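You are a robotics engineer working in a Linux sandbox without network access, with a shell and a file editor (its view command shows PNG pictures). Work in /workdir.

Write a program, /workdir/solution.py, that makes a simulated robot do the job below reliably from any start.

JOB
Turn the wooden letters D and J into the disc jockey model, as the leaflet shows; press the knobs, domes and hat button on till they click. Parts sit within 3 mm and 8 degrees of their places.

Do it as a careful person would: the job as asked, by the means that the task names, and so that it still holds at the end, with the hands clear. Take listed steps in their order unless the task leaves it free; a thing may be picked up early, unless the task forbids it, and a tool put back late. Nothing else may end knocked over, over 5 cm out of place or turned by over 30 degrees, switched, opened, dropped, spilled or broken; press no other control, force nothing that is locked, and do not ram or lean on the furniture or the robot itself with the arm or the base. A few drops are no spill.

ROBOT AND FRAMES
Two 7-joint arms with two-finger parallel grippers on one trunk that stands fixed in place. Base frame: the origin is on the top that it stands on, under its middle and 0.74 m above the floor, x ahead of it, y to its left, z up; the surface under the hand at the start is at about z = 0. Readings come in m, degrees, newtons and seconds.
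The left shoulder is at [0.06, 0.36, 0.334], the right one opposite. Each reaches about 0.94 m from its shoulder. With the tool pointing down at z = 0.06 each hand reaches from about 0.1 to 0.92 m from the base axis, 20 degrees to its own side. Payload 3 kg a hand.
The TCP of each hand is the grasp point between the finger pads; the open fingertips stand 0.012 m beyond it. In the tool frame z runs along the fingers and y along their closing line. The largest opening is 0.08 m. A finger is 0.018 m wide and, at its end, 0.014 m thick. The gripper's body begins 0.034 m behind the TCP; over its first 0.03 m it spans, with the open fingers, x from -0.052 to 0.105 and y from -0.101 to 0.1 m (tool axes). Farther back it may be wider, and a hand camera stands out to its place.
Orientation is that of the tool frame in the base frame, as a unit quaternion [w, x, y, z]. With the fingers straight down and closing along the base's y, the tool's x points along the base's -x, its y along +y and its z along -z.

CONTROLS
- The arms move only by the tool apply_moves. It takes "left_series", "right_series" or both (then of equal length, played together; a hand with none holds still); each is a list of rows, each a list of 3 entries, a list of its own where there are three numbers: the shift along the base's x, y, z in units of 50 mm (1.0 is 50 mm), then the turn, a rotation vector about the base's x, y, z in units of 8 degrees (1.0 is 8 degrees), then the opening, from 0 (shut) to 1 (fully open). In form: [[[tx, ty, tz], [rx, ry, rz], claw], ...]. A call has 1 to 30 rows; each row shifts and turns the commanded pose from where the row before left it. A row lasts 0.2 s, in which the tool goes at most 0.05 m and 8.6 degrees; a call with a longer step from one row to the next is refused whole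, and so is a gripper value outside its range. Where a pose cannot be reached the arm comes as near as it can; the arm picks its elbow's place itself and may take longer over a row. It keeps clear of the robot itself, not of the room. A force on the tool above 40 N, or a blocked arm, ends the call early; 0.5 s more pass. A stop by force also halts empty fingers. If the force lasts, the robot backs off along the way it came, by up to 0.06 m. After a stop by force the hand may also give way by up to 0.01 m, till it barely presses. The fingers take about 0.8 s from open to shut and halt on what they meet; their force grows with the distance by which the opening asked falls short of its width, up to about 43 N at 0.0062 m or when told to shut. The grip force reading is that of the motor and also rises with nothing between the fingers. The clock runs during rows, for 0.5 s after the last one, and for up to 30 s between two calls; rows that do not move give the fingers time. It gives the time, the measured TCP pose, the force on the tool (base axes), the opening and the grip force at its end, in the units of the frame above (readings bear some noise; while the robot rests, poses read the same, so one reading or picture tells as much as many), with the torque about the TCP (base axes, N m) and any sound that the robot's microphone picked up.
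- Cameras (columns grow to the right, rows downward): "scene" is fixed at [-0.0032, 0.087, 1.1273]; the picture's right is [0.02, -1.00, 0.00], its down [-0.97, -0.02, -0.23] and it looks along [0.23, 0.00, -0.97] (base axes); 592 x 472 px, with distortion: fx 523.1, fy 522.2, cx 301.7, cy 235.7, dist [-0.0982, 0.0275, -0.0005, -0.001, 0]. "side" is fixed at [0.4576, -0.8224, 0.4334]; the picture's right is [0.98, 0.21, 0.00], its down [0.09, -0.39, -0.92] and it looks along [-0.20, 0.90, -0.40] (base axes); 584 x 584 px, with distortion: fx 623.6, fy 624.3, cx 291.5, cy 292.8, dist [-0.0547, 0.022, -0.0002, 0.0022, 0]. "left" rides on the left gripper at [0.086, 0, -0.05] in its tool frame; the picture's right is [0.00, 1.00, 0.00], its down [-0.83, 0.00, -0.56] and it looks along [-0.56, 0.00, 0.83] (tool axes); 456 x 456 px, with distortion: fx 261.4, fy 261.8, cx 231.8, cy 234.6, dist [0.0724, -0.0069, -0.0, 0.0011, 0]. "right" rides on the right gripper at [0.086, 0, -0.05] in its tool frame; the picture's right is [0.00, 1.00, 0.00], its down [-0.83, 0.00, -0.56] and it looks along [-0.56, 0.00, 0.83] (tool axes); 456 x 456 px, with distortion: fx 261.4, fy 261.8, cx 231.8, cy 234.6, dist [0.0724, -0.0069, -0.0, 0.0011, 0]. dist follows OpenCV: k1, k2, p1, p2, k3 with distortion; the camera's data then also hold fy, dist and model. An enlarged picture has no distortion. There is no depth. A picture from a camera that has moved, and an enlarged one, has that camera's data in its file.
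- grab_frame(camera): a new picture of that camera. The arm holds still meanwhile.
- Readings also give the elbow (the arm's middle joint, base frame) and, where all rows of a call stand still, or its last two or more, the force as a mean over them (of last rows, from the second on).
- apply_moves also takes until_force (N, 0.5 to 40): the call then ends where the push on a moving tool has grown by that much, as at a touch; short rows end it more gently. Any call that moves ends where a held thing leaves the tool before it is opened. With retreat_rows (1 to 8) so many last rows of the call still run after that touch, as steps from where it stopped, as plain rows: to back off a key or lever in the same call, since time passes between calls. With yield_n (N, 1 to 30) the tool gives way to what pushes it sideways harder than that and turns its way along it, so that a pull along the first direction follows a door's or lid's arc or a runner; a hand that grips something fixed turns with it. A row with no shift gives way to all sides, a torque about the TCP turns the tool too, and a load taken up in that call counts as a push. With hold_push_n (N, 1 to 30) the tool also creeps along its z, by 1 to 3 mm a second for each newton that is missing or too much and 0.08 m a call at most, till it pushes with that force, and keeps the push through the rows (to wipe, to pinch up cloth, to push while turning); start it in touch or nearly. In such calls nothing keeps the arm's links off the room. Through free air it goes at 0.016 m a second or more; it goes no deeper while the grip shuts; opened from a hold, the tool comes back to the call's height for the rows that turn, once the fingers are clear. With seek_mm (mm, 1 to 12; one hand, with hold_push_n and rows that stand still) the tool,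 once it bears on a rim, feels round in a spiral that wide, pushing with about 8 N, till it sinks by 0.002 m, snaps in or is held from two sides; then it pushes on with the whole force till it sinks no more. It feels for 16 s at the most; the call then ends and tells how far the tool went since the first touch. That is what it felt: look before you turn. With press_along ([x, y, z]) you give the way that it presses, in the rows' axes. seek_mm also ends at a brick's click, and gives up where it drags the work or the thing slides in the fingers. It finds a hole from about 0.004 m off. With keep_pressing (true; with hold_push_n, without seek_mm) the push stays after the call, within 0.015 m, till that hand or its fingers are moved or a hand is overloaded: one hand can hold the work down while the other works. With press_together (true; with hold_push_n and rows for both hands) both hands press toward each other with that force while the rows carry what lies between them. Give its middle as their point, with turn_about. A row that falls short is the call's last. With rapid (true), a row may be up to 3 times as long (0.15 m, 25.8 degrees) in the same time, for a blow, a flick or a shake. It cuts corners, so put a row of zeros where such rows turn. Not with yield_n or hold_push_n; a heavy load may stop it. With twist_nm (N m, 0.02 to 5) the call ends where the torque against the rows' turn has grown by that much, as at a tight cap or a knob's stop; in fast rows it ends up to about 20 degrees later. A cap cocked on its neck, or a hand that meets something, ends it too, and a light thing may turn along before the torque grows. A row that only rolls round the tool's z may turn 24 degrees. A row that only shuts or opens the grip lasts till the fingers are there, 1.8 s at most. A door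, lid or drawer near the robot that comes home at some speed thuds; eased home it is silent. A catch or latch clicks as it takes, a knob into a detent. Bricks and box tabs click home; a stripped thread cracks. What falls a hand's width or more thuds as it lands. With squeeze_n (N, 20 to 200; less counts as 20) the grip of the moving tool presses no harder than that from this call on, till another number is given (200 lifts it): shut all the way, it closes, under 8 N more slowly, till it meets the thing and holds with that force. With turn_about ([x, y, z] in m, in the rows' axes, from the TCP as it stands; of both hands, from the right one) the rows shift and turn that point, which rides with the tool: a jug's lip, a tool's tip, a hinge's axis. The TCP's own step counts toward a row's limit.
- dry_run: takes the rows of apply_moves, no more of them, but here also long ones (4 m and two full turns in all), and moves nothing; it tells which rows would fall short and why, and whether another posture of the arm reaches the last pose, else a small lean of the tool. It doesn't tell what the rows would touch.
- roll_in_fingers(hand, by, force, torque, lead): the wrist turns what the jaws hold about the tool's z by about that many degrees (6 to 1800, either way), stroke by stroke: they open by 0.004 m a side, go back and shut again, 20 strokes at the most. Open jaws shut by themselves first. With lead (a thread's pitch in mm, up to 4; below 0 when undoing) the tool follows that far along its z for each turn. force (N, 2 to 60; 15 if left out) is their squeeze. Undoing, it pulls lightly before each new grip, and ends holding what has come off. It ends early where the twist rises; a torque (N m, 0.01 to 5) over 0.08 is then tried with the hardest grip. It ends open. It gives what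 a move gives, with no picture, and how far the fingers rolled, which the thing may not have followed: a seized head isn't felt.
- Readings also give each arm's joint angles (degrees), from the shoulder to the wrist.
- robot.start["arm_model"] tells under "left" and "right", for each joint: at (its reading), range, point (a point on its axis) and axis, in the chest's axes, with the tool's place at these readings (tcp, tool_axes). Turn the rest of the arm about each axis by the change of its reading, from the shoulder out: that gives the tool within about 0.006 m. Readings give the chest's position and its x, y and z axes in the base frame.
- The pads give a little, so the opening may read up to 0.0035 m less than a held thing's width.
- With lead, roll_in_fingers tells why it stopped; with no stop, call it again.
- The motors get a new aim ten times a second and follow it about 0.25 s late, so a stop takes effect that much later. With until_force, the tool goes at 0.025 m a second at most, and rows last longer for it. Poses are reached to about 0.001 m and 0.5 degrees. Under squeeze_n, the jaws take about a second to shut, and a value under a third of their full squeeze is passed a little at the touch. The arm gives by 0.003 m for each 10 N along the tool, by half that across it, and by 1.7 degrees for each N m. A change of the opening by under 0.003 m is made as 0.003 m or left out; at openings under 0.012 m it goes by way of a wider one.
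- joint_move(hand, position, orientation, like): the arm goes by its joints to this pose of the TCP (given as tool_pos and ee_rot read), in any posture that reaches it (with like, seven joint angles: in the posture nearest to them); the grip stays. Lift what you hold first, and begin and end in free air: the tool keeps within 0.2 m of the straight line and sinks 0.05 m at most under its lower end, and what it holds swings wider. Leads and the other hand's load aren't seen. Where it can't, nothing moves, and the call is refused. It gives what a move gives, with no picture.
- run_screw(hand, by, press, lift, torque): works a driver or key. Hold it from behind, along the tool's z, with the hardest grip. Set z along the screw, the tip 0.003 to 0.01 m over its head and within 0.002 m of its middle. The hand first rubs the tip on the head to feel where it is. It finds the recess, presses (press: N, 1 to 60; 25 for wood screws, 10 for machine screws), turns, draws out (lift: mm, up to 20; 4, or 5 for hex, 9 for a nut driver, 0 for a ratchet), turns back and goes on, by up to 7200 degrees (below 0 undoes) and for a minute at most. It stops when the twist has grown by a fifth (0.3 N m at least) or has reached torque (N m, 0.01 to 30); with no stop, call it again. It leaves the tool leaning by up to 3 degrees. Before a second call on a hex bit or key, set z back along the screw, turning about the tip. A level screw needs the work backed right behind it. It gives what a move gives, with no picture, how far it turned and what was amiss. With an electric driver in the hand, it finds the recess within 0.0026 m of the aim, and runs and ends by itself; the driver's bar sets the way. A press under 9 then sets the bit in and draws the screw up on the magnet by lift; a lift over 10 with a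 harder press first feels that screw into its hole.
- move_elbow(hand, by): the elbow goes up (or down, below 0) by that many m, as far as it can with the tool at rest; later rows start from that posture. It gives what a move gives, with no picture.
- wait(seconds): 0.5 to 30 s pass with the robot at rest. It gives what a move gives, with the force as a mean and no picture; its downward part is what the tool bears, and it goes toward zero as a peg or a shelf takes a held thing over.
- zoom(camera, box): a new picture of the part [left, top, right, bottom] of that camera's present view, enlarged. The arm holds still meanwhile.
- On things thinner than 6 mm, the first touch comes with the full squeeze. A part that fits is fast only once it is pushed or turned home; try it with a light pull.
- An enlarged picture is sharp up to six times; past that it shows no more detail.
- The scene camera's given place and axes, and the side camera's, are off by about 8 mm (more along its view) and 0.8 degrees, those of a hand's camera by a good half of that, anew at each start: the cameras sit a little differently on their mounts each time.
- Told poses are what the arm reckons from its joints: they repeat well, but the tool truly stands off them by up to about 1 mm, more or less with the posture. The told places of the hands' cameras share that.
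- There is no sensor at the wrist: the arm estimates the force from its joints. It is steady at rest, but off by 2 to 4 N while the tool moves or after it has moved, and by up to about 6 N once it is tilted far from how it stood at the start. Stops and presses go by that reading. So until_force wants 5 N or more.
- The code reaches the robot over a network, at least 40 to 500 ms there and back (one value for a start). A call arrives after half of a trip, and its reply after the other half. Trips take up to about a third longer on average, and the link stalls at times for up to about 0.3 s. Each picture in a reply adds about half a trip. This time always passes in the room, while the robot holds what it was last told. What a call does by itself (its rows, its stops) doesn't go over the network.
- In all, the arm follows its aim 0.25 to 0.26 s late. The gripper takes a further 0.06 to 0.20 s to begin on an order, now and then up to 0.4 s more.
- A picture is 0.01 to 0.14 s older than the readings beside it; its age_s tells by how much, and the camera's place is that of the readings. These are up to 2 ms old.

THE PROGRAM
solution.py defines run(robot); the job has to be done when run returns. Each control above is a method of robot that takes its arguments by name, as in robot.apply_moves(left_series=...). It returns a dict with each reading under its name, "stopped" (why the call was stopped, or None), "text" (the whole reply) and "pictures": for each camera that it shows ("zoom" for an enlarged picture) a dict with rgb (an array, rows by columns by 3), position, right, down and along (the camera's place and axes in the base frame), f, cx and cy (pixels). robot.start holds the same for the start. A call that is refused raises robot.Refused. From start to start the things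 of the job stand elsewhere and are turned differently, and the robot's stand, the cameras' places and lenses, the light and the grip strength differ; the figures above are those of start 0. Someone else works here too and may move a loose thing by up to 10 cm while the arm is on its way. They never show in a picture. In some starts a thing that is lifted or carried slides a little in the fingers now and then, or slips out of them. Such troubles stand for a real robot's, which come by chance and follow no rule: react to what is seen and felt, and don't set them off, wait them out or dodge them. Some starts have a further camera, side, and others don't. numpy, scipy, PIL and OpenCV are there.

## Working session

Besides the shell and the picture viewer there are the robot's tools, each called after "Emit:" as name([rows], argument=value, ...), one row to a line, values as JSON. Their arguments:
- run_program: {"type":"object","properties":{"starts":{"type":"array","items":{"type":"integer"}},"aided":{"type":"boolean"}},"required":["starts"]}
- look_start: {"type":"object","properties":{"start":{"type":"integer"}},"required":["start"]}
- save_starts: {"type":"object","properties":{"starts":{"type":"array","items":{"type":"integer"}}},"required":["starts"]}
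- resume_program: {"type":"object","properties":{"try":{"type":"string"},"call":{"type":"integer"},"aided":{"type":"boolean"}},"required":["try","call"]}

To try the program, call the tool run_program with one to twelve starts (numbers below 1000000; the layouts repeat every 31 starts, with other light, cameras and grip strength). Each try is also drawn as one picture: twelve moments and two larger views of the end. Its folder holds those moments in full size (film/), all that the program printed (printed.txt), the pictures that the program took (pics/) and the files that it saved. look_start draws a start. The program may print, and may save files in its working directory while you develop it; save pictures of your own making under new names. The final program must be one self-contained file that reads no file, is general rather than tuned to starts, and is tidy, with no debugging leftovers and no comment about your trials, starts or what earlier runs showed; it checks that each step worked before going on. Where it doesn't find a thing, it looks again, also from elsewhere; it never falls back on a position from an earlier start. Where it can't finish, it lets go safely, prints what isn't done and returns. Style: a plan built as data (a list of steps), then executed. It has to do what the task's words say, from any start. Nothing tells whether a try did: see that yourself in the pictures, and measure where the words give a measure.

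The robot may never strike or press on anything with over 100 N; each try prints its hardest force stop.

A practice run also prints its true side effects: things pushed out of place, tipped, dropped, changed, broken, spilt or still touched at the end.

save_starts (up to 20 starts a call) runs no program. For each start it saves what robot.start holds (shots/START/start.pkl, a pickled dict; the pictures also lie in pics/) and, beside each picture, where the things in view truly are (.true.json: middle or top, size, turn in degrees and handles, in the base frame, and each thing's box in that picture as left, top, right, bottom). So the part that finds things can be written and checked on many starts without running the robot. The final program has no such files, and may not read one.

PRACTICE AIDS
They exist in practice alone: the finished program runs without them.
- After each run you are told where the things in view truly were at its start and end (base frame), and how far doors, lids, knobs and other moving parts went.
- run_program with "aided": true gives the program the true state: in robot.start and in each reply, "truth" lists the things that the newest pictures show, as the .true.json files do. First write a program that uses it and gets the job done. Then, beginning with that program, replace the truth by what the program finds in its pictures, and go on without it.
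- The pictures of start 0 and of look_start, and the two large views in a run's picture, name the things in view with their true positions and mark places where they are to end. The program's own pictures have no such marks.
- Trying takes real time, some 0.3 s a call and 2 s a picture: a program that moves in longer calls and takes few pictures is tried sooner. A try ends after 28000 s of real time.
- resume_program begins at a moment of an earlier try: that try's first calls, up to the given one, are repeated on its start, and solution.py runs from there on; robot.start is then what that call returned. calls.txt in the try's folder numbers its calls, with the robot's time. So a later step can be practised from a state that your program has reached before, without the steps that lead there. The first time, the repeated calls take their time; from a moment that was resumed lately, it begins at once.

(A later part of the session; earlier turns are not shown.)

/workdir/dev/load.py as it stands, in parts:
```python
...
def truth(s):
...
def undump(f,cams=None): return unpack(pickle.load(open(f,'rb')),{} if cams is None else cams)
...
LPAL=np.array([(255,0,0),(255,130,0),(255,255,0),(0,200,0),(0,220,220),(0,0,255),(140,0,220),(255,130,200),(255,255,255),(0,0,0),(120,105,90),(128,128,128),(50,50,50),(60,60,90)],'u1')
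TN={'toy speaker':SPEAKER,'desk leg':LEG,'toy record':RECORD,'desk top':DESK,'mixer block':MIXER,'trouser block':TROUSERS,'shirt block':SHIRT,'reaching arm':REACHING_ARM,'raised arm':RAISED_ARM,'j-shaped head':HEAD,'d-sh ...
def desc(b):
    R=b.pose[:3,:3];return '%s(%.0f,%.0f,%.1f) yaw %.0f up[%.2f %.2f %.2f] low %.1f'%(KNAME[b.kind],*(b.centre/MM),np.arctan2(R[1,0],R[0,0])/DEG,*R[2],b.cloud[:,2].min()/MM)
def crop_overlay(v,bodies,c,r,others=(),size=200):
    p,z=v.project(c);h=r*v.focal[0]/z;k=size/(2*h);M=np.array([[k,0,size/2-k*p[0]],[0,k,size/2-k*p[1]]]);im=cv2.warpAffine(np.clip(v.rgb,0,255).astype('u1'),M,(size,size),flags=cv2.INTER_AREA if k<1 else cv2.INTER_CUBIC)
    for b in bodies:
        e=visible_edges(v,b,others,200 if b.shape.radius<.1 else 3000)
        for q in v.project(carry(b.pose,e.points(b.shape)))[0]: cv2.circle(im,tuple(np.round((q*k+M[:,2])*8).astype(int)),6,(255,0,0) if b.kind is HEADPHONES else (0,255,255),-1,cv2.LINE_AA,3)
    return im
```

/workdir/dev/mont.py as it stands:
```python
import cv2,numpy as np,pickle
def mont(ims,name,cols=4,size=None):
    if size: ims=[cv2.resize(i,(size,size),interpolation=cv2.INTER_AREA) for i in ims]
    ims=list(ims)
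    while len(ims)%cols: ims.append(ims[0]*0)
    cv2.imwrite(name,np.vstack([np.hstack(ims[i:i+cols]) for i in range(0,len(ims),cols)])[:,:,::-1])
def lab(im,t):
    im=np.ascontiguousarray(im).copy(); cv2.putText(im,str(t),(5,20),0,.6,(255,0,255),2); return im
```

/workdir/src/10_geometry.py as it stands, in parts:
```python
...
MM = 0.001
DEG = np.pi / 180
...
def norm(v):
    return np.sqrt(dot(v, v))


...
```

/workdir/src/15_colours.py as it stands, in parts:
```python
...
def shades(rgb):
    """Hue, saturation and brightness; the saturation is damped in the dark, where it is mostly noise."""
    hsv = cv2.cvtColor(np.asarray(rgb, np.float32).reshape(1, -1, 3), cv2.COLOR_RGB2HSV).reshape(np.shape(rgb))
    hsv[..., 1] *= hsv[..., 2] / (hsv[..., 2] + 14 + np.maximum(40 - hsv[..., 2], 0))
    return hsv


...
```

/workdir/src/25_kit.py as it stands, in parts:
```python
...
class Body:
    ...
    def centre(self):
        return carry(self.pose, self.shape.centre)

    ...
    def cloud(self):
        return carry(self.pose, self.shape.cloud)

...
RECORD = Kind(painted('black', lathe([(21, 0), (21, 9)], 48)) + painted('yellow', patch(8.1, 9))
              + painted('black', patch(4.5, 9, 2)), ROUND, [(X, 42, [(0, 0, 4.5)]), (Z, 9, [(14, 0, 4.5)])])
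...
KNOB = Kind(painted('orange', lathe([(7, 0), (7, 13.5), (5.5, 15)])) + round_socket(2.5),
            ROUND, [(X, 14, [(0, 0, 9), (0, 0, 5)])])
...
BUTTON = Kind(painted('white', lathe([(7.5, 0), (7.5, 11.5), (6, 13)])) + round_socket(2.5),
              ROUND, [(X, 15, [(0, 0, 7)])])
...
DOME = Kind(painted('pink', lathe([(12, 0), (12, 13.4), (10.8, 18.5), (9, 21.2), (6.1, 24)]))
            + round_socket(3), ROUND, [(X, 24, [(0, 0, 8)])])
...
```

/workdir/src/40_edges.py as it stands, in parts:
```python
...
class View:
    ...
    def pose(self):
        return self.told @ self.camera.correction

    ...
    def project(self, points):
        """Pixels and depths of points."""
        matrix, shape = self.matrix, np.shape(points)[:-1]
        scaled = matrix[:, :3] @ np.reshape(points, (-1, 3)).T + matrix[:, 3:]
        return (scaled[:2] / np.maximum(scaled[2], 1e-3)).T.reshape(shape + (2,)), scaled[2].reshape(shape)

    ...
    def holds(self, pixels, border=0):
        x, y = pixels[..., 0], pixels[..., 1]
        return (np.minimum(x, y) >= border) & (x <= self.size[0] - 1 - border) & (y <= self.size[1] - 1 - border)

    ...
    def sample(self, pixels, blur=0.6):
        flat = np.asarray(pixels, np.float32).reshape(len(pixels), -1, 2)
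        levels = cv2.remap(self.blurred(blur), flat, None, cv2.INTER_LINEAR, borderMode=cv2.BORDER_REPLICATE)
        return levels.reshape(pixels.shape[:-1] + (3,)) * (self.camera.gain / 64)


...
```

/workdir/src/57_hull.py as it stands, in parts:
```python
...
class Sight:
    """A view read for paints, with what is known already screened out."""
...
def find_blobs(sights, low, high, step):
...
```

Emit:
run_program(starts=[3,7,8,12,13,14,21,27])

```text
start 3: the program ran to its end; ended at 156 s after 97 calls; force stops 0; side effects: none; picture: runs/011_start3/film.png
truly, at the start (base frame, m): model stage middle [0.334, 0.035, 0.015], turned -84.0 degrees; toy speaker middle [0.54, 0.314, 0.035], turned -86.0 degrees; desk leg middle [0.333, 0.504, 0.031], turned 117.0 degrees; toy record middle [0.566, 0.38, 0.005], turned -10.0 degrees; toy speaker middle [0.309, 0.214, 0.041], turned 168.0 degrees; desk leg middle [0.362, 0.271, 0.037], turned -130.0 degrees; toy record middle [0.191, 0.136, 0.005], turned 100.0 degrees; desk top middle [0.305, 0.352, 0.015], turned -90.0 degrees; mixer block middle [0.394, 0.514, 0.011], turned 151.0 degrees; trouser block middle [0.206, -0.049, 0.028], turned -113.0 degrees; shirt block middle [0.238, -0.207, 0.03], turned 164.0 degrees; reaching arm middle [0.255, -0.335, 0.012], turned -90.0 degrees; raised arm middle [0.424, -0.245, 0.025], turned 82.0 degrees; j-shaped head middle [0.421, -0.424, 0.01], turned -12.0 degrees; d-shaped hat middle [0.355, -0.221, 0.031], turned -163.0 degrees; toy headphones middle [0.548, -0.322, 0.011], turned -165.0 degrees
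truly, at the end (base frame, m): model stage middle [0.334, 0.035, 0.015], turned -84.0 degrees; toy speaker middle [0.54, 0.314, 0.035], turned -86.0 degrees; desk leg middle [0.333, 0.504, 0.031], turned 117.0 degrees; toy record middle [0.566, 0.38, 0.005], turned -10.0 degrees; toy speaker middle [0.309, 0.214, 0.041], turned 168.0 degrees; desk leg middle [0.362, 0.271, 0.037], turned -130.0 degrees; toy record middle [0.191, 0.136, 0.005], turned 100.0 degrees; desk top middle [0.305, 0.352, 0.015], turned -90.0 degrees; mixer block middle [0.394, 0.514, 0.011], turned 151.0 degrees; trouser block middle [0.206, -0.049, 0.028], turned -113.0 degrees; shirt block middle [0.238, -0.207, 0.03], turned 164.0 degrees; reaching arm middle [0.255, -0.335, 0.012], turned -90.0 degrees; raised arm middle [0.424, -0.245, 0.025], turned 82.0 degrees; j-shaped head middle [0.421, -0.424, 0.01], turned -12.0 degrees; d-shaped hat middle [0.355, -0.221, 0.031], turned -163.0 degrees; toy headphones middle [0.548, -0.322, 0.011], turned -165.0 degrees
[ 155| 239] True missing ['RECORD'] looks 14

start 7: the program ran to its end; ended at 216 s after 122 calls; force stops 0; side effects: none; picture: runs/011_start7/film.png
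truly, at the start (base frame, m): model stage middle [0.329, -0.079, 0.015], turned -93.0 degrees; toy speaker middle [0.486, 0.43, 0.035], turned -12.0 degrees; desk leg middle [0.542, 0.183, 0.031], turned 56.0 degrees; toy record middle [0.398, 0.402, 0.005], turned -153.0 degrees; toy speaker middle [0.474, 0.045, 0.035], turned -178.0 degrees; desk leg middle [0.372, 0.24, 0.037], turned -90.0 degrees; toy record middle [0.194, 0.021, 0.005], turned -109.0 degrees; desk top middle [0.305, 0.252, 0.015], turned -90.0 degrees; mixer block middle [0.244, 0.106, 0.017], turned -142.0 degrees; trouser block middle [0.469, -0.505, 0.012], turned 167.0 degrees; shirt block middle [0.24, -0.355, 0.03], turned -90.0 degrees; reaching arm middle [0.256, -0.435, 0.012], turned -90.0 degrees; raised arm middle [0.571, -0.312, 0.008], turned 164.0 degrees; j-shaped head middle [0.563, -0.431, 0.031], turned -159.0 degrees; d-shaped hat middle [0.337, -0.355, 0.031], turned 171.0 degrees; toy headphones middle [0.353, -0.304, 0.017], turned -53.0 degrees
truly, at the end (base frame, m): model stage middle [0.329, -0.079, 0.015], turned -93.0 degrees; toy speaker middle [0.486, 0.43, 0.035], turned -12.0 degrees; desk leg middle [0.542, 0.183, 0.031], turned 56.0 degrees; toy record middle [0.398, 0.402, 0.005], turned -153.0 degrees; toy speaker middle [0.474, 0.045, 0.035], turned -178.0 degrees; desk leg middle [0.372, 0.24, 0.037], turned -90.0 degrees; toy record middle [0.194, 0.021, 0.005], turned -109.0 degrees; desk top middle [0.305, 0.252, 0.015], turned -90.0 degrees; mixer block middle [0.244, 0.106, 0.017], turned -142.0 degrees; trouser block middle [0.469, -0.505, 0.012], turned 167.0 degrees; shirt block middle [0.24, -0.355, 0.03], turned -90.0 degrees; reaching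 arm middle [0.256, -0.435, 0.012], turned -90.0 degrees; raised arm middle [0.571, -0.312, 0.008], turned 164.0 degrees; j-shaped head middle [0.563, -0.431, 0.031], turned -159.0 degrees; d-shaped hat middle [0.337, -0.355, 0.031], turned 171.0 degrees; toy headphones middle [0.353, -0.304, 0.017], turned -53.0 degrees
[ 215| 281] True missing [] looks 26

start 8: the program ran to its end; ended at 132 s after 89 calls; force stops 0; side effects: none; picture: runs/011_start8/film.png
truly, at the start (base frame, m): model stage middle [0.319, 0.244, 0.015], turned -88.0 degrees; toy speaker middle [0.265, 0.707, 0.035], turned 70.0 degrees; desk leg middle [0.401, 0.687, 0.031], turned 129.0 degrees; toy record middle [0.197, 0.341, 0.005], turned -1.0 degrees; toy speaker middle [0.569, 0.529, 0.035], turned -124.0 degrees; desk leg middle [0.372, 0.54, 0.037], turned -90.0 degrees; toy record middle [0.411, 0.62, 0.011], turned -105.0 degrees; desk top middle [0.305, 0.552, 0.015], turned -90.0 degrees; mixer block middle [0.191, 0.633, 0.014], turned 80.0 degrees; trouser block middle [0.535, -0.096, 0.012], turned -85.0 degrees; shirt block middle [0.259, -0.076, 0.03], turned -89.0 degrees; reaching arm middle [0.14, -0.125, 0.006], turned 15.0 degrees; raised arm middle [0.088, 0.115, 0.008], turned -82.0 degrees; j-shaped head middle [0.189, 0.153, 0.031], turned -163.0 degrees; d-shaped hat middle [0.298, -0.029, 0.031], turned -97.0 degrees; toy headphones middle [0.381, -0.213, 0.029], turned 157.0 degrees
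truly, at the end (base frame, m): model stage middle [0.319, 0.244, 0.015], turned -88.0 degrees; toy speaker middle [0.265, 0.707, 0.035], turned 70.0 degrees; desk leg middle [0.401, 0.687, 0.031], turned 129.0 degrees; toy record middle [0.197, 0.341, 0.005], turned -1.0 degrees; toy speaker middle [0.569, 0.529, 0.035], turned -124.0 degrees; desk leg middle [0.372, 0.54, 0.037], turned -90.0 degrees; toy record middle [0.411, 0.62, 0.011], turned -105.0 degrees; desk top middle [0.305, 0.552, 0.015], turned -90.0 degrees; mixer block middle [0.191, 0.633, 0.014], turned 80.0 degrees; trouser block middle [0.535, -0.096, 0.012], turned -85.0 degrees; shirt block middle [0.259, -0.076, 0.03], turned -89.0 degrees; reaching arm middle [0.14, -0.125, 0.006], turned 15.0 degrees; raised arm middle [0.088, 0.115, 0.008], turned -82.0 degrees; j-shaped head middle [0.189, 0.153, 0.031], turned -163.0 degrees; d-shaped hat middle [0.298, -0.029, 0.031], turned -97.0 degrees; toy headphones middle [0.381, -0.213, 0.029], turned 157.0 degrees
[ 132| 207] True missing [] looks 12

start 12: the program ran to its end; ended at 288 s after 161 calls; force stops 0; side effects: none; picture: runs/011_start12/film.png
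truly, at the start (base frame, m): model stage middle [0.289, 0.072, 0.015], turned -88.0 degrees; toy speaker middle [0.518, 0.432, 0.035], turned 66.0 degrees; desk leg middle [0.407, 0.36, 0.037], turned 106.0 degrees; toy record middle [0.173, 0.433, 0.011], turned 170.0 degrees; toy speaker middle [0.15, 0.178, 0.035], turned -94.0 degrees; desk leg middle [0.322, 0.39, 0.037], turned -90.0 degrees; toy record middle [0.477, 0.514, 0.005], turned -119.0 degrees; desk top middle [0.255, 0.402, 0.015], turned -90.0 degrees; mixer block middle [0.126, 0.541, 0.011], turned 5.0 degrees; trouser block middle [0.092, -0.075, 0.028], turned -34.0 degrees; shirt block middle [0.2, -0.273, 0.03], turned -1.0 degrees; reaching arm middle [0.215, -0.33, 0.01], turned 71.0 degrees; raised arm middle [0.52, -0.205, 0.008], turned -172.0 degrees; j-shaped head middle [0.289, -0.286, 0.037], turned 168.0 degrees; d-shaped hat middle [0.249, -0.164, 0.031], turned -49.0 degrees; toy headphones middle [0.391, -0.279, 0.037], turned 142.0 degrees
truly, at the end (base frame, m): model stage middle [0.289, 0.072, 0.015], turned -88.0 degrees; toy speaker middle [0.518, 0.432, 0.035], turned 66.0 degrees; desk leg middle [0.407, 0.36, 0.037], turned 106.0 degrees; toy record middle [0.173, 0.433, 0.011], turned 170.0 degrees; toy speaker middle [0.15, 0.178, 0.035], turned -94.0 degrees; desk leg middle [0.322, 0.39, 0.037], turned -90.0 degrees; toy record middle [0.477, 0.514, 0.005], turned -119.0 degrees; desk top middle [0.255, 0.402, 0.015], turned -90.0 degrees; mixer block middle [0.126, 0.541, 0.011], turned 5.0 degrees; trouser block middle [0.092, -0.075, 0.028], turned -34.0 degrees; shirt block middle [0.2, -0.273, 0.03], turned -1.0 degrees; reaching arm middle [0.215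, -0.33, 0.01], turned 71.0 degrees; raised arm middle [0.52, -0.205, 0.008], turned -172.0 degrees; j-shaped head middle [0.289, -0.286, 0.037], turned 168.0 degrees; d-shaped hat middle [0.249, -0.164, 0.031], turned -49.0 degrees; toy headphones middle [0.391, -0.279, 0.037], turned 142.0 degrees
[ 288| 364] True missing ['RECORD', 'BUTTON'] looks 32

start 13: the program ran to its end; ended at 198 s after 101 calls; force stops 0; side effects: none; picture: runs/011_start13/film.png
truly, at the start (base frame, m): model stage middle [0.339, 0.122, 0.015], turned 172.0 degrees; toy speaker middle [0.486, 0.471, 0.039], turned -88.0 degrees; desk leg middle [0.46, 0.529, 0.031], turned -58.0 degrees; toy record middle [0.233, 0.364, 0.011], turned 89.0 degrees; toy speaker middle [0.529, 0.334, 0.035], turned -170.0 degrees; desk leg middle [0.386, 0.369, 0.037], turned -134.0 degrees; toy record middle [0.046, 0.496, 0.005], turned 4.0 degrees; desk top middle [0.305, 0.402, 0.015], turned -90.0 degrees; mixer block middle [0.44, 0.394, 0.017], turned -27.0 degrees; trouser block middle [0.423, -0.016, 0.028], turned -25.0 degrees; shirt block middle [0.177, -0.28, 0.012], turned 86.0 degrees; reaching arm middle [0.27, -0.286, 0.012], turned -51.0 degrees; raised arm middle [0.332, -0.046, 0.008], turned -130.0 degrees; j-shaped head middle [0.246, -0.03, 0.031], turned 33.0 degrees; d-shaped hat middle [0.357, -0.204, 0.031], turned -94.0 degrees; toy headphones middle [0.513, -0.356, 0.011], turned -142.0 degrees
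truly, at the end (base frame, m): model stage middle [0.339, 0.122, 0.015], turned 172.0 degrees; toy speaker middle [0.486, 0.471, 0.039], turned -88.0 degrees; desk leg middle [0.46, 0.529, 0.031], turned -58.0 degrees; toy record middle [0.233, 0.364, 0.011], turned 89.0 degrees; toy speaker middle [0.529, 0.334, 0.035], turned -170.0 degrees; desk leg middle [0.386, 0.369, 0.037], turned -134.0 degrees; toy record middle [0.046, 0.496, 0.005], turned 4.0 degrees; desk top middle [0.305, 0.402, 0.015], turned -90.0 degrees; mixer block middle [0.44, 0.394, 0.017], turned -27.0 degrees; trouser block middle [0.423, -0.016, 0.028], turned -25.0 degrees; shirt block middle [0.177, -0.28, 0.012], turned 86.0 degrees; reaching arm middle [0.27, -0.286, 0.012], turned -51.0 degrees; raised arm middle [0.332, -0.046, 0.008], turned -130.0 degrees; j-shaped head middle [0.246, -0.03, 0.031], turned 33.0 degrees; d-shaped hat middle [0.357, -0.204, 0.031], turned -94.0 degrees; toy headphones middle [0.513, -0.356, 0.011], turned -142.0 degrees
[ 197| 231] False missing [] looks 16

start 14: the program ran to its end; ended at 198 s after 114 calls; force stops 0; side effects: none; picture: runs/011_start14/film.png
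truly, at the start (base frame, m): model stage middle [0.34, 0.13, 0.015], turned -90.0 degrees; toy speaker middle [0.465, 0.521, 0.041], turned 48.0 degrees; desk leg middle [0.432, 0.301, 0.037], turned 9.0 degrees; toy record middle [0.147, 0.564, 0.005], turned -74.0 degrees; toy speaker middle [0.462, 0.223, 0.035], turned -3.0 degrees; desk leg middle [0.388, 0.434, 0.037], turned 59.0 degrees; toy record middle [0.463, 0.363, 0.011], turned -76.0 degrees; desk top middle [0.303, 0.452, 0.015], turned -89.0 degrees; mixer block middle [0.397, 0.599, 0.011], turned 14.0 degrees; trouser block middle [0.474, 0.009, 0.012], turned -3.0 degrees; shirt block middle [0.266, -0.143, 0.03], turned -89.0 degrees; reaching arm middle [0.253, -0.223, 0.012], turned -91.0 degrees; raised arm middle [0.449, -0.079, 0.025], turned 150.0 degrees; j-shaped head middle [0.371, -0.056, 0.037], turned -19.0 degrees; d-shaped hat middle [0.366, -0.137, 0.031], turned 124.0 degrees; toy headphones middle [0.486, -0.171, 0.039], turned -23.0 degrees
truly, at the end (base frame, m): model stage middle [0.34, 0.13, 0.015], turned -90.0 degrees; toy speaker middle [0.465, 0.521, 0.041], turned 48.0 degrees; desk leg middle [0.432, 0.301, 0.037], turned 9.0 degrees; toy record middle [0.147, 0.564, 0.005], turned -74.0 degrees; toy speaker middle [0.462, 0.223, 0.035], turned -3.0 degrees; desk leg middle [0.388, 0.434, 0.037], turned 59.0 degrees; toy record middle [0.463, 0.363, 0.011], turned -76.0 degrees; desk top middle [0.303, 0.452, 0.015], turned -89.0 degrees; mixer block middle [0.397, 0.599, 0.011], turned 14.0 degrees; trouser block middle [0.474, 0.009, 0.012], turned -3.0 degrees; shirt block middle [0.266, -0.143, 0.03], turned -89.0 degrees; reaching arm middle [0.253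, -0.223, 0.012], turned -91.0 degrees; raised arm middle [0.449, -0.079, 0.025], turned 150.0 degrees; j-shaped head middle [0.371, -0.056, 0.037], turned -19.0 degrees; d-shaped hat middle [0.366, -0.137, 0.031], turned 124.0 degrees; toy headphones middle [0.486, -0.171, 0.039], turned -23.0 degrees
[ 198| 254] True missing [] looks 18

start 21: the program ran to its end; ended at 208 s after 108 calls; force stops 0; side effects: none; picture: runs/011_start21/film.png
truly, at the start (base frame, m): model stage middle [0.34, 0.08, 0.015], turned -90.0 degrees; toy speaker middle [0.421, 0.474, 0.041], turned 104.0 degrees; desk leg middle [0.237, 0.528, 0.031], turned -15.0 degrees; toy record middle [0.483, 0.482, 0.009], turned -3.0 degrees; toy speaker middle [0.466, -0.009, 0.035], turned -80.0 degrees; desk leg middle [0.372, 0.39, 0.037], turned -90.0 degrees; toy record middle [0.376, 0.27, 0.011], turned -27.0 degrees; desk top middle [0.305, 0.402, 0.015], turned -90.0 degrees; mixer block middle [0.31, 0.28, 0.017], turned -90.0 degrees; trouser block middle [0.37, -0.057, 0.025], turned -179.0 degrees; shirt block middle [0.239, -0.175, 0.03], turned -178.0 degrees; reaching arm middle [0.255, -0.285, 0.012], turned -90.0 degrees; raised arm middle [0.477, -0.321, 0.008], turned -18.0 degrees; j-shaped head middle [0.545, -0.251, 0.031], turned 40.0 degrees; d-shaped hat middle [0.349, -0.201, 0.031], turned 146.0 degrees; toy headphones middle [0.422, -0.318, 0.021], turned 58.0 degrees
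truly, at the end (base frame, m): model stage middle [0.34, 0.08, 0.015], turned -90.0 degrees; toy speaker middle [0.421, 0.474, 0.041], turned 104.0 degrees; desk leg middle [0.237, 0.528, 0.031], turned -15.0 degrees; toy record middle [0.483, 0.482, 0.009], turned -3.0 degrees; toy speaker middle [0.466, -0.009, 0.035], turned -80.0 degrees; desk leg middle [0.372, 0.39, 0.037], turned -90.0 degrees; toy record middle [0.376, 0.27, 0.011], turned -27.0 degrees; desk top middle [0.305, 0.402, 0.015], turned -90.0 degrees; mixer block middle [0.31, 0.28, 0.017], turned -90.0 degrees; trouser block middle [0.37, -0.057, 0.025], turned -179.0 degrees; shirt block middle [0.239, -0.175, 0.03], turned -178.0 degrees; reaching arm middle [0.255, -0.285, 0.012], turned -90.0 degrees; raised arm middle [0.477, -0.321, 0.008], turned -18.0 degrees; j-shaped head middle [0.545, -0.251, 0.031], turned 40.0 degrees; d-shaped hat middle [0.349, -0.201, 0.031], turned 146.0 degrees; toy headphones middle [0.422, -0.318, 0.021], turned 58.0 degrees
[ 208| 257] False missing ['RECORD'] looks 18

start 27: the program ran to its end; ended at 184 s after 103 calls; force stops 0; side effects: none; picture: runs/011_start27/film.png
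truly, at the start (base frame, m): model stage middle [0.357, 0.021, 0.015], turned 95.0 degrees; toy speaker middle [0.539, 0.254, 0.035], turned 131.0 degrees; desk leg middle [0.381, 0.469, 0.012], turned -4.0 degrees; toy record middle [0.145, 0.19, 0.005], turned 83.0 degrees; toy speaker middle [0.242, 0.199, 0.041], turned -164.0 degrees; desk leg middle [0.388, 0.321, 0.037], turned -92.0 degrees; toy record middle [0.223, 0.033, 0.005], turned 92.0 degrees; desk top middle [0.305, 0.365, 0.015], turned -99.0 degrees; mixer block middle [0.301, 0.519, 0.011], turned -68.0 degrees; trouser block middle [0.196, -0.148, 0.033], turned 22.0 degrees; shirt block middle [0.243, -0.225, 0.03], turned -103.0 degrees; reaching arm middle [0.255, -0.335, 0.012], turned -90.0 degrees; raised arm middle [0.332, -0.154, 0.025], turned -151.0 degrees; j-shaped head middle [0.37, -0.36, 0.037], turned -101.0 degrees; d-shaped hat middle [0.315, -0.298, 0.031], turned 83.0 degrees; toy headphones middle [0.523, -0.292, 0.011], turned 73.0 degrees
truly, at the end (base frame, m): model stage middle [0.357, 0.021, 0.015], turned 95.0 degrees; toy speaker middle [0.539, 0.254, 0.035], turned 131.0 degrees; desk leg middle [0.381, 0.469, 0.012], turned -4.0 degrees; toy record middle [0.145, 0.19, 0.005], turned 83.0 degrees; toy speaker middle [0.242, 0.199, 0.041], turned -164.0 degrees; desk leg middle [0.388, 0.321, 0.037], turned -92.0 degrees; toy record middle [0.223, 0.033, 0.005], turned 92.0 degrees; desk top middle [0.305, 0.365, 0.015], turned -99.0 degrees; mixer block middle [0.301, 0.519, 0.011], turned -68.0 degrees; trouser block middle [0.196, -0.148, 0.033], turned 22.0 degrees; shirt block middle [0.243, -0.225, 0.03], turned -103.0 degrees; reaching arm middle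 [0.255, -0.335, 0.012], turned -90.0 degrees; raised arm middle [0.332, -0.154, 0.025], turned -151.0 degrees; j-shaped head middle [0.37, -0.36, 0.037], turned -101.0 degrees; d-shaped hat middle [0.315, -0.298, 0.031], turned 83.0 degrees; toy headphones middle [0.523, -0.292, 0.011], turned 73.0 degrees
[ 184| 242] True missing [] looks 16
```

```bash
cd /workdir; cat > dev/cmp.py <<'E'
"""python dev/cmp.py run starts... : found parts against the truth"""
import sys;sys.path.insert(0,'/workdir/dev')
from load import *
def cmp(s,bodies):
    out=[];used=[]
    for name,L in truth(s).items():
        if name not in TN: continue
        for t in L:
            c=[b for b in bodies if b.kind is TN[name]]
            if not c: out.append('NO '+name);continue
            b=min(c,key=lambda b:norm(b.centre-t['centre']));e=(b.centre-t['centre'])/MM;R=b.pose[:3,:3];tilt=np.arccos(R[2,2])/DEG
            dy=(np.arctan2(R[1,0],R[0,0])/DEG-t['yaw']+180/b.kind.turns)%(360/b.kind.turns)-180/b.kind.turns
            if norm(e)>2.5 or abs(tilt-t['tilt'])>3 or (abs(dy)>4 and b.kind.turns<3 and tilt<30): out.append('%s e%s tilt %.0f/%s dyaw %.0f'%(name,e.round(1),tilt,t['tilt'],dy))
    return out
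if __name__=='__main__':
  for s in map(int,sys.argv[2:]):
    d=undump(f'/workdir/runs/{sys.argv[1]}_start{s}/stock.pkl');print(s,cmp(s%31,d['loose']+d['model']),[desc(b)[:60] for b in d['loose'] if b.kind in(KNOB,DOME,BUTTON) and (b.pose[2,2]<.995 or b.cloud[:,2].min()>.008)])
E
python dev/cmp.py 011 3 7 8 12 13 14 21 27
cat > tmp/s18.py <<'E'
import sys;sys.path.insert(0,'dev')
from load import *
ims=[]
for s,c,r in ((3,[.566,.38,.005],.06),(12,[.477,.514,.005],.06),(21,[.483,.482,.009],.06),(13,[.339,.122,.015],.17),(21,[.34,.08,.015],.17)):
    d=undump(f'runs/011_start{s}/stock.pkl');c=np.array(c);V=[v for v in d['close']+d['views'] if v.holds(v.project(c)[0],30)][:6]
    B=[b for b in d['loose']+d['model'] if norm(b.centre-c)<r+.05]
    ims+=[crop_overlay(v,B,c,r,size=300) for v in V]+[np.zeros((300,300,3),'u1')]*(6-len(V))
mont(ims,'tmp/a.png',6)
E
python tmp/s18.py
```

```text
3 ['toy record e[-375.1 -243.9   -0.9] tilt 2/0 dyaw 6'] []
7 [] []
8 ['toy record e[-0.8 -0.6 -0.1] tilt 4/0 dyaw -1', 'd-shaped hat e[-0.5 -0.8 -2.9] tilt 0/0 dyaw 0'] ['BUTTON(333,57,9.3) yaw 132 up[-0.39 0.29 0.87] low -0.0']
12 ['model stage e[-2.3  0.6 -0.9] tilt 0/0 dyaw 0', 'toy speaker e[-1.8 -0.8  2. ] tilt 0/0 dyaw -0', 'toy speaker e[-2.7  0.4 -1.3] tilt 0/0 dyaw 0', 'desk leg e[-1.6 -0.   2.2] tilt 0/0 dyaw -0', 'desk leg e[-2.2  0.9  3.8] tilt 0/0 dyaw -2', 'toy record e[-0.4  1.3  3.7] tilt 4/0 dyaw -6', 'toy record e[-304.4  -79.7    9.7] tilt 4/0 dyaw -2'] ['KNOB(371,447,17.5) yaw -155 up[-0.02 -0.02 1.00] low 9.8', 'DOME(313,231,17.0) yaw -58 up[-0.36 0.18 0.92] low 1.2', 'DOME(322,331,21.7) yaw -178 up[-0.00 -0.01 1.00] low 9.7']
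13 ['model stage e[ 4.2 11.2 -0.6] tilt 0/0 dyaw 0', 'd-shaped hat e[-0.1 -1.5 -2.4] tilt 0/0 dyaw -0'] []
14 ['d-shaped hat e[-0.7 -1.1 -2.9] tilt 0/0 dyaw -0'] ['BUTTON(193,-27,7.5) yaw 88 up[-0.07 -1.00 0.02] low -0.1']
21 ['model stage e[-0.2 12.3 -0.8] tilt 0/0 dyaw -0', 'toy record e[-107.3 -211.5    1.4] tilt 0/12 dyaw 7'] []
27 ['d-shaped hat e[ 0.3 -1.2 -2.3] tilt 1/0 dyaw 0'] ['DOME(460,164,11.4) yaw 173 up[0.70 -0.70 -0.09] low -0.7']
```

View /workdir/tmp/a.png

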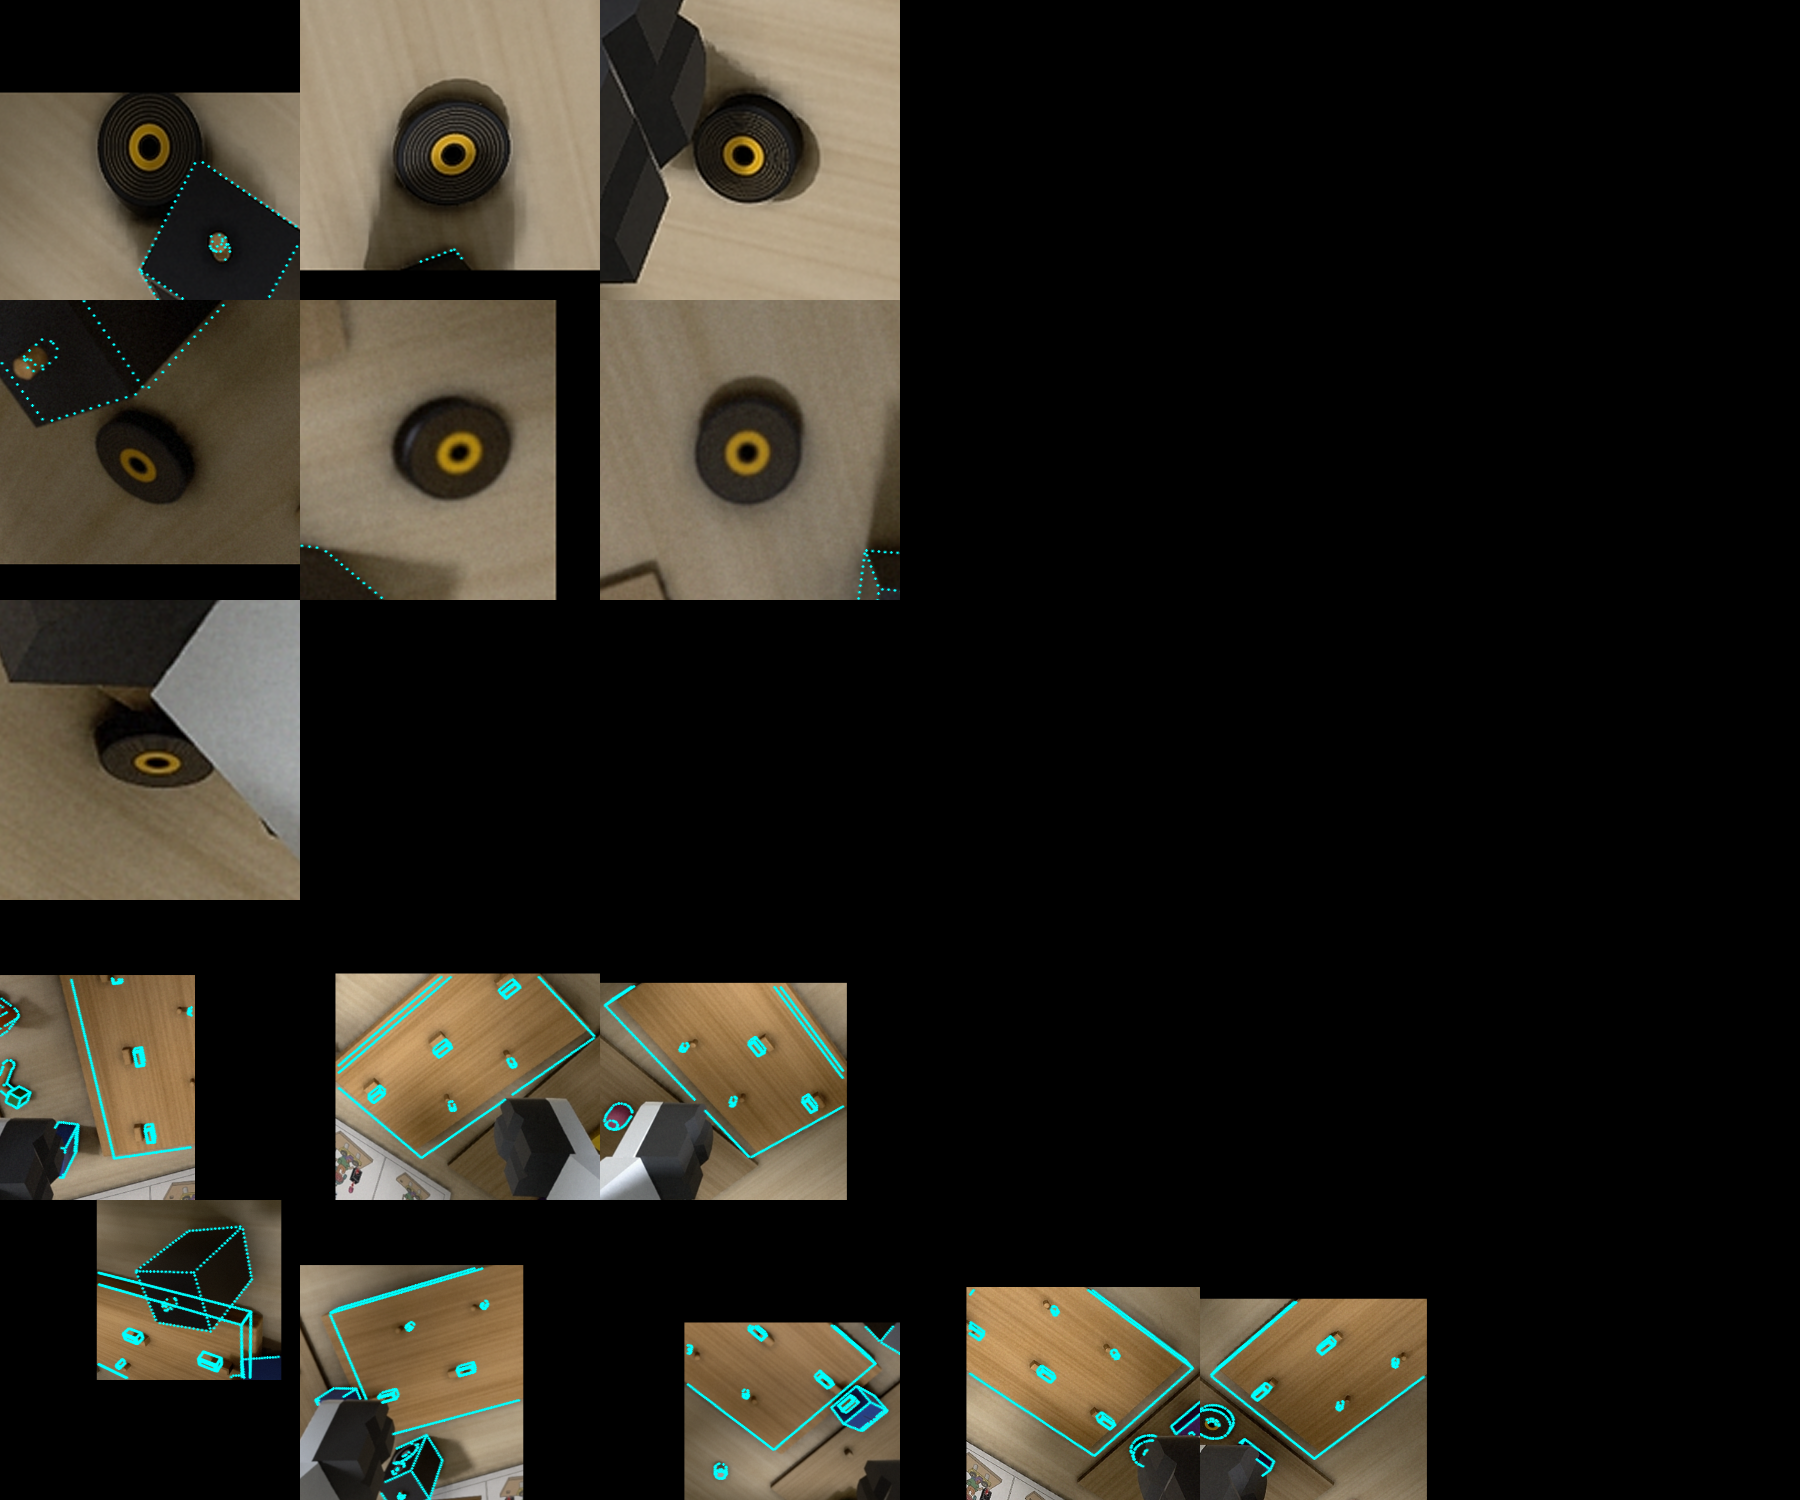

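```bash
cd /workdir; cat > tmp/s19.py <<'E'
import sys;sys.path.insert(0,'dev')
from load import *
ims=[]
for s,c in ((3,[.566,.38,.005]),(12,[.477,.514,.005]),(21,[.483,.482,.009])):
    d=undump(f'runs/011_start{s}/stock.pkl');c=np.array(c);V=[v for v in d['views'] if v.holds(v.project(c)[0],3)]
    S=[Sight(v,d['furniture']+d['model'],d['corner']) for v in V]
    print(s,len(V),[(b.colour,b.centre.round(3),round(b.volume*1e6,1)) for b in find_blobs(S,c*[1,1,0]-[.04,.04,0],c+[.04,.04,.05],.004)],RECORD.volume*1e6,V[0].camera.gain)
    row=[]
    for q in S[:4]:
        v=q.view;row.append(crop_overlay(v,[],c,.04,size=220));raw=v.raw;g=v.camera.gain;v.raw=LPAL[q.labels];v.camera.gain=np.ones(3);row.append(crop_overlay(v,[],c,.04,size=220));v.raw=raw;v.camera.gain=g
        print('   ',shades(v.sample(v.project(c+np.array([[.014,0,.004],[0,.014,.004],[-.014,0,.004],[.03,0,0]]))[0][:,None],1.)[:,0]).round(2).tolist())
    ims+=row+[np.zeros((220,220,3),'u1')]*(8-len(row))
mont(ims,'tmp/a.png',8)
E
python tmp/s19.py
```

```text
3 4 [(9, array([0.559, 0.379, 0.016]), 26.0), (9, array([0.544, 0.345, 0.036]), 6.7), (2, array([0.564, 0.379, 0.013]), 2.6), (9, array([0.565, 0.379, 0.01 ]), 0.2), (2, array([0.552, 0.378, 0.018]), 0.1), (2, array([0.556, 0.366, 0.026]), 0.1), (9, array([0.564, 0.382, 0.022]), 0.1), (9, array([0.568, 0.358, 0.038]), 0.1), (9, array([0.572, 0.35 , 0.014]), 0.1)] 12.437176547790827 [0.996 1.002 1.002]
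    [[33.790000915527344, 0.3799999952316284, 31.399999618530273], [36.16999816894531, 0.38999998569488525, 46.209999084472656], [34.65999984741211, 0.3400000035762787, 40.970001220703125], [32.09000015258789, 0.23000000417232513, 41.119998931884766]]
    [[37.11000061035156, 0.20000000298023224, 25.530000686645508], [33.81999969482422, 0.23999999463558197, 30.360000610351562], [35.65999984741211, 0.23999999463558197, 31.489999771118164], [37.369998931884766, 0.28999999165534973, 91.5199966430664]]
    [[34.95000076293945, 0.20000000298023224, 49.0], [31.81999969482422, 0.14000000059604645, 52.220001220703125], [31.860000610351562, 0.15000000596046448, 50.400001525878906], [36.11000061035156, 0.2199999988079071, 172.85000610351562]]
    [[35.7400016784668, 0.3199999928474426, 48.310001373291016], [36.470001220703125, 0.25, 49.380001068115234], [36.90999984741211, 0.25, 44.09000015258789], [37.279998779296875, 0.23999999463558197, 179.3800048828125]]
12 3 [(9, array([0.468, 0.505, 0.011]), 4.6), (2, array([0.476, 0.513, 0.012]), 3.1), (9, array([0.467, 0.524, 0.052]), 0.1), (9, array([0.471, 0.532, 0.012]), 0.1), (2, array([0.475, 0.52 , 0.026]), 0.1), (9, array([0.463, 0.524, 0.026]), 0.1), (9, array([0.467, 0.512, 0.038]), 0.1), (9, array([0.475, 0.516, 0.014]), 0.1), (9, array([0.479, 0.504, 0.018]), 0.1), (9, array([0.483, 0.528, 0.014]), 0.1), (9, array([0.487, 0.508, 0.022]), 0.1), (9, array([0.491, 0.504, 0.014]), 0.1), (9, array([0.495, 0.516, 0.01 ]), 0.1)] 12.437176547790827 [0.956 1.006 1.041]
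    [[35.779998779296875, 0.3799999952316284, 43.02000045776367], [32.63999938964844, 0.3700000047683716, 40.560001373291016], [29.030000686645508, 0.3799999952316284, 41.97999954223633], [38.04999923706055, 0.25, 149.57000732421875]]
    [[33.58000183105469, 0.2199999988079071, 44.540000915527344], [35.13999938964844, 0.23000000417232513, 44.869998931884766], [35.29999923706055, 0.1899999976158142, 47.790000915527344], [34.90999984741211, 0.23000000417232513, 134.0800018310547]]
    [[37.9900016784668, 0.27000001072883606, 36.220001220703125], [40.63999938964844, 0.6499999761581421, 75.08000183105469], [37.66999816894531, 0.25999999046325684, 38.959999084472656], [36.79999923706055, 0.23999999463558197, 138.58999633789062]]
21 4 [(9, array([0.47 , 0.464, 0.017]), 3.6), (2, array([0.484, 0.483, 0.014]), 3.1), (9, array([0.45 , 0.483, 0.032]), 2.7), (9, array([0.471, 0.497, 0.011]), 1.0), (9, array([0.467, 0.45 , 0.036]), 0.1), (2, array([0.473, 0.464, 0.03 ]), 0.1), (2, array([0.485, 0.472, 0.002]), 0.1), (9, array([0.445, 0.492, 0.046]), 0.1), (9, array([0.445, 0.496, 0.058]), 0.1), (9, array([0.465, 0.484, 0.038]), 0.1), (9, array([0.497, 0.468, 0.01 ]), 0.1)] 12.437176547790827 [0.988 0.988 1.025]
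    [[38.439998626708984, 0.38999998569488525, 48.75], [35.45000076293945, 0.30000001192092896, 39.90999984741211], [34.15999984741211, 0.36000001430511475, 39.779998779296875], [36.689998626708984, 0.2800000011920929, 157.27000427246094]]
    [[37.689998626708984, 0.33000001311302185, 46.34000015258789], [37.22999954223633, 0.3400000035762787, 46.189998626708984], [39.209999084472656, 0.33000001311302185, 45.56999969482422], [37.380001068115234, 0.25, 150.66000366210938]]
    [[38.2400016784668, 0.3400000035762787, 44.13999938964844], [38.5099983215332, 0.3499999940395355, 45.11000061035156], [38.650001525878906, 0.2800000011920929, 38.61000061035156], [36.709999084472656, 0.25999999046325684, 159.97000122070312]]
    [[37.029998779296875, 0.36000001430511475, 48.40999984741211], [37.08000183105469, 0.36000001430511475, 48.36000061035156], [39.20000076293945, 0.20000000298023224, 34.689998626708984], [37.81999969482422, 0.3499999940395355, 105.08999633789062]]
```

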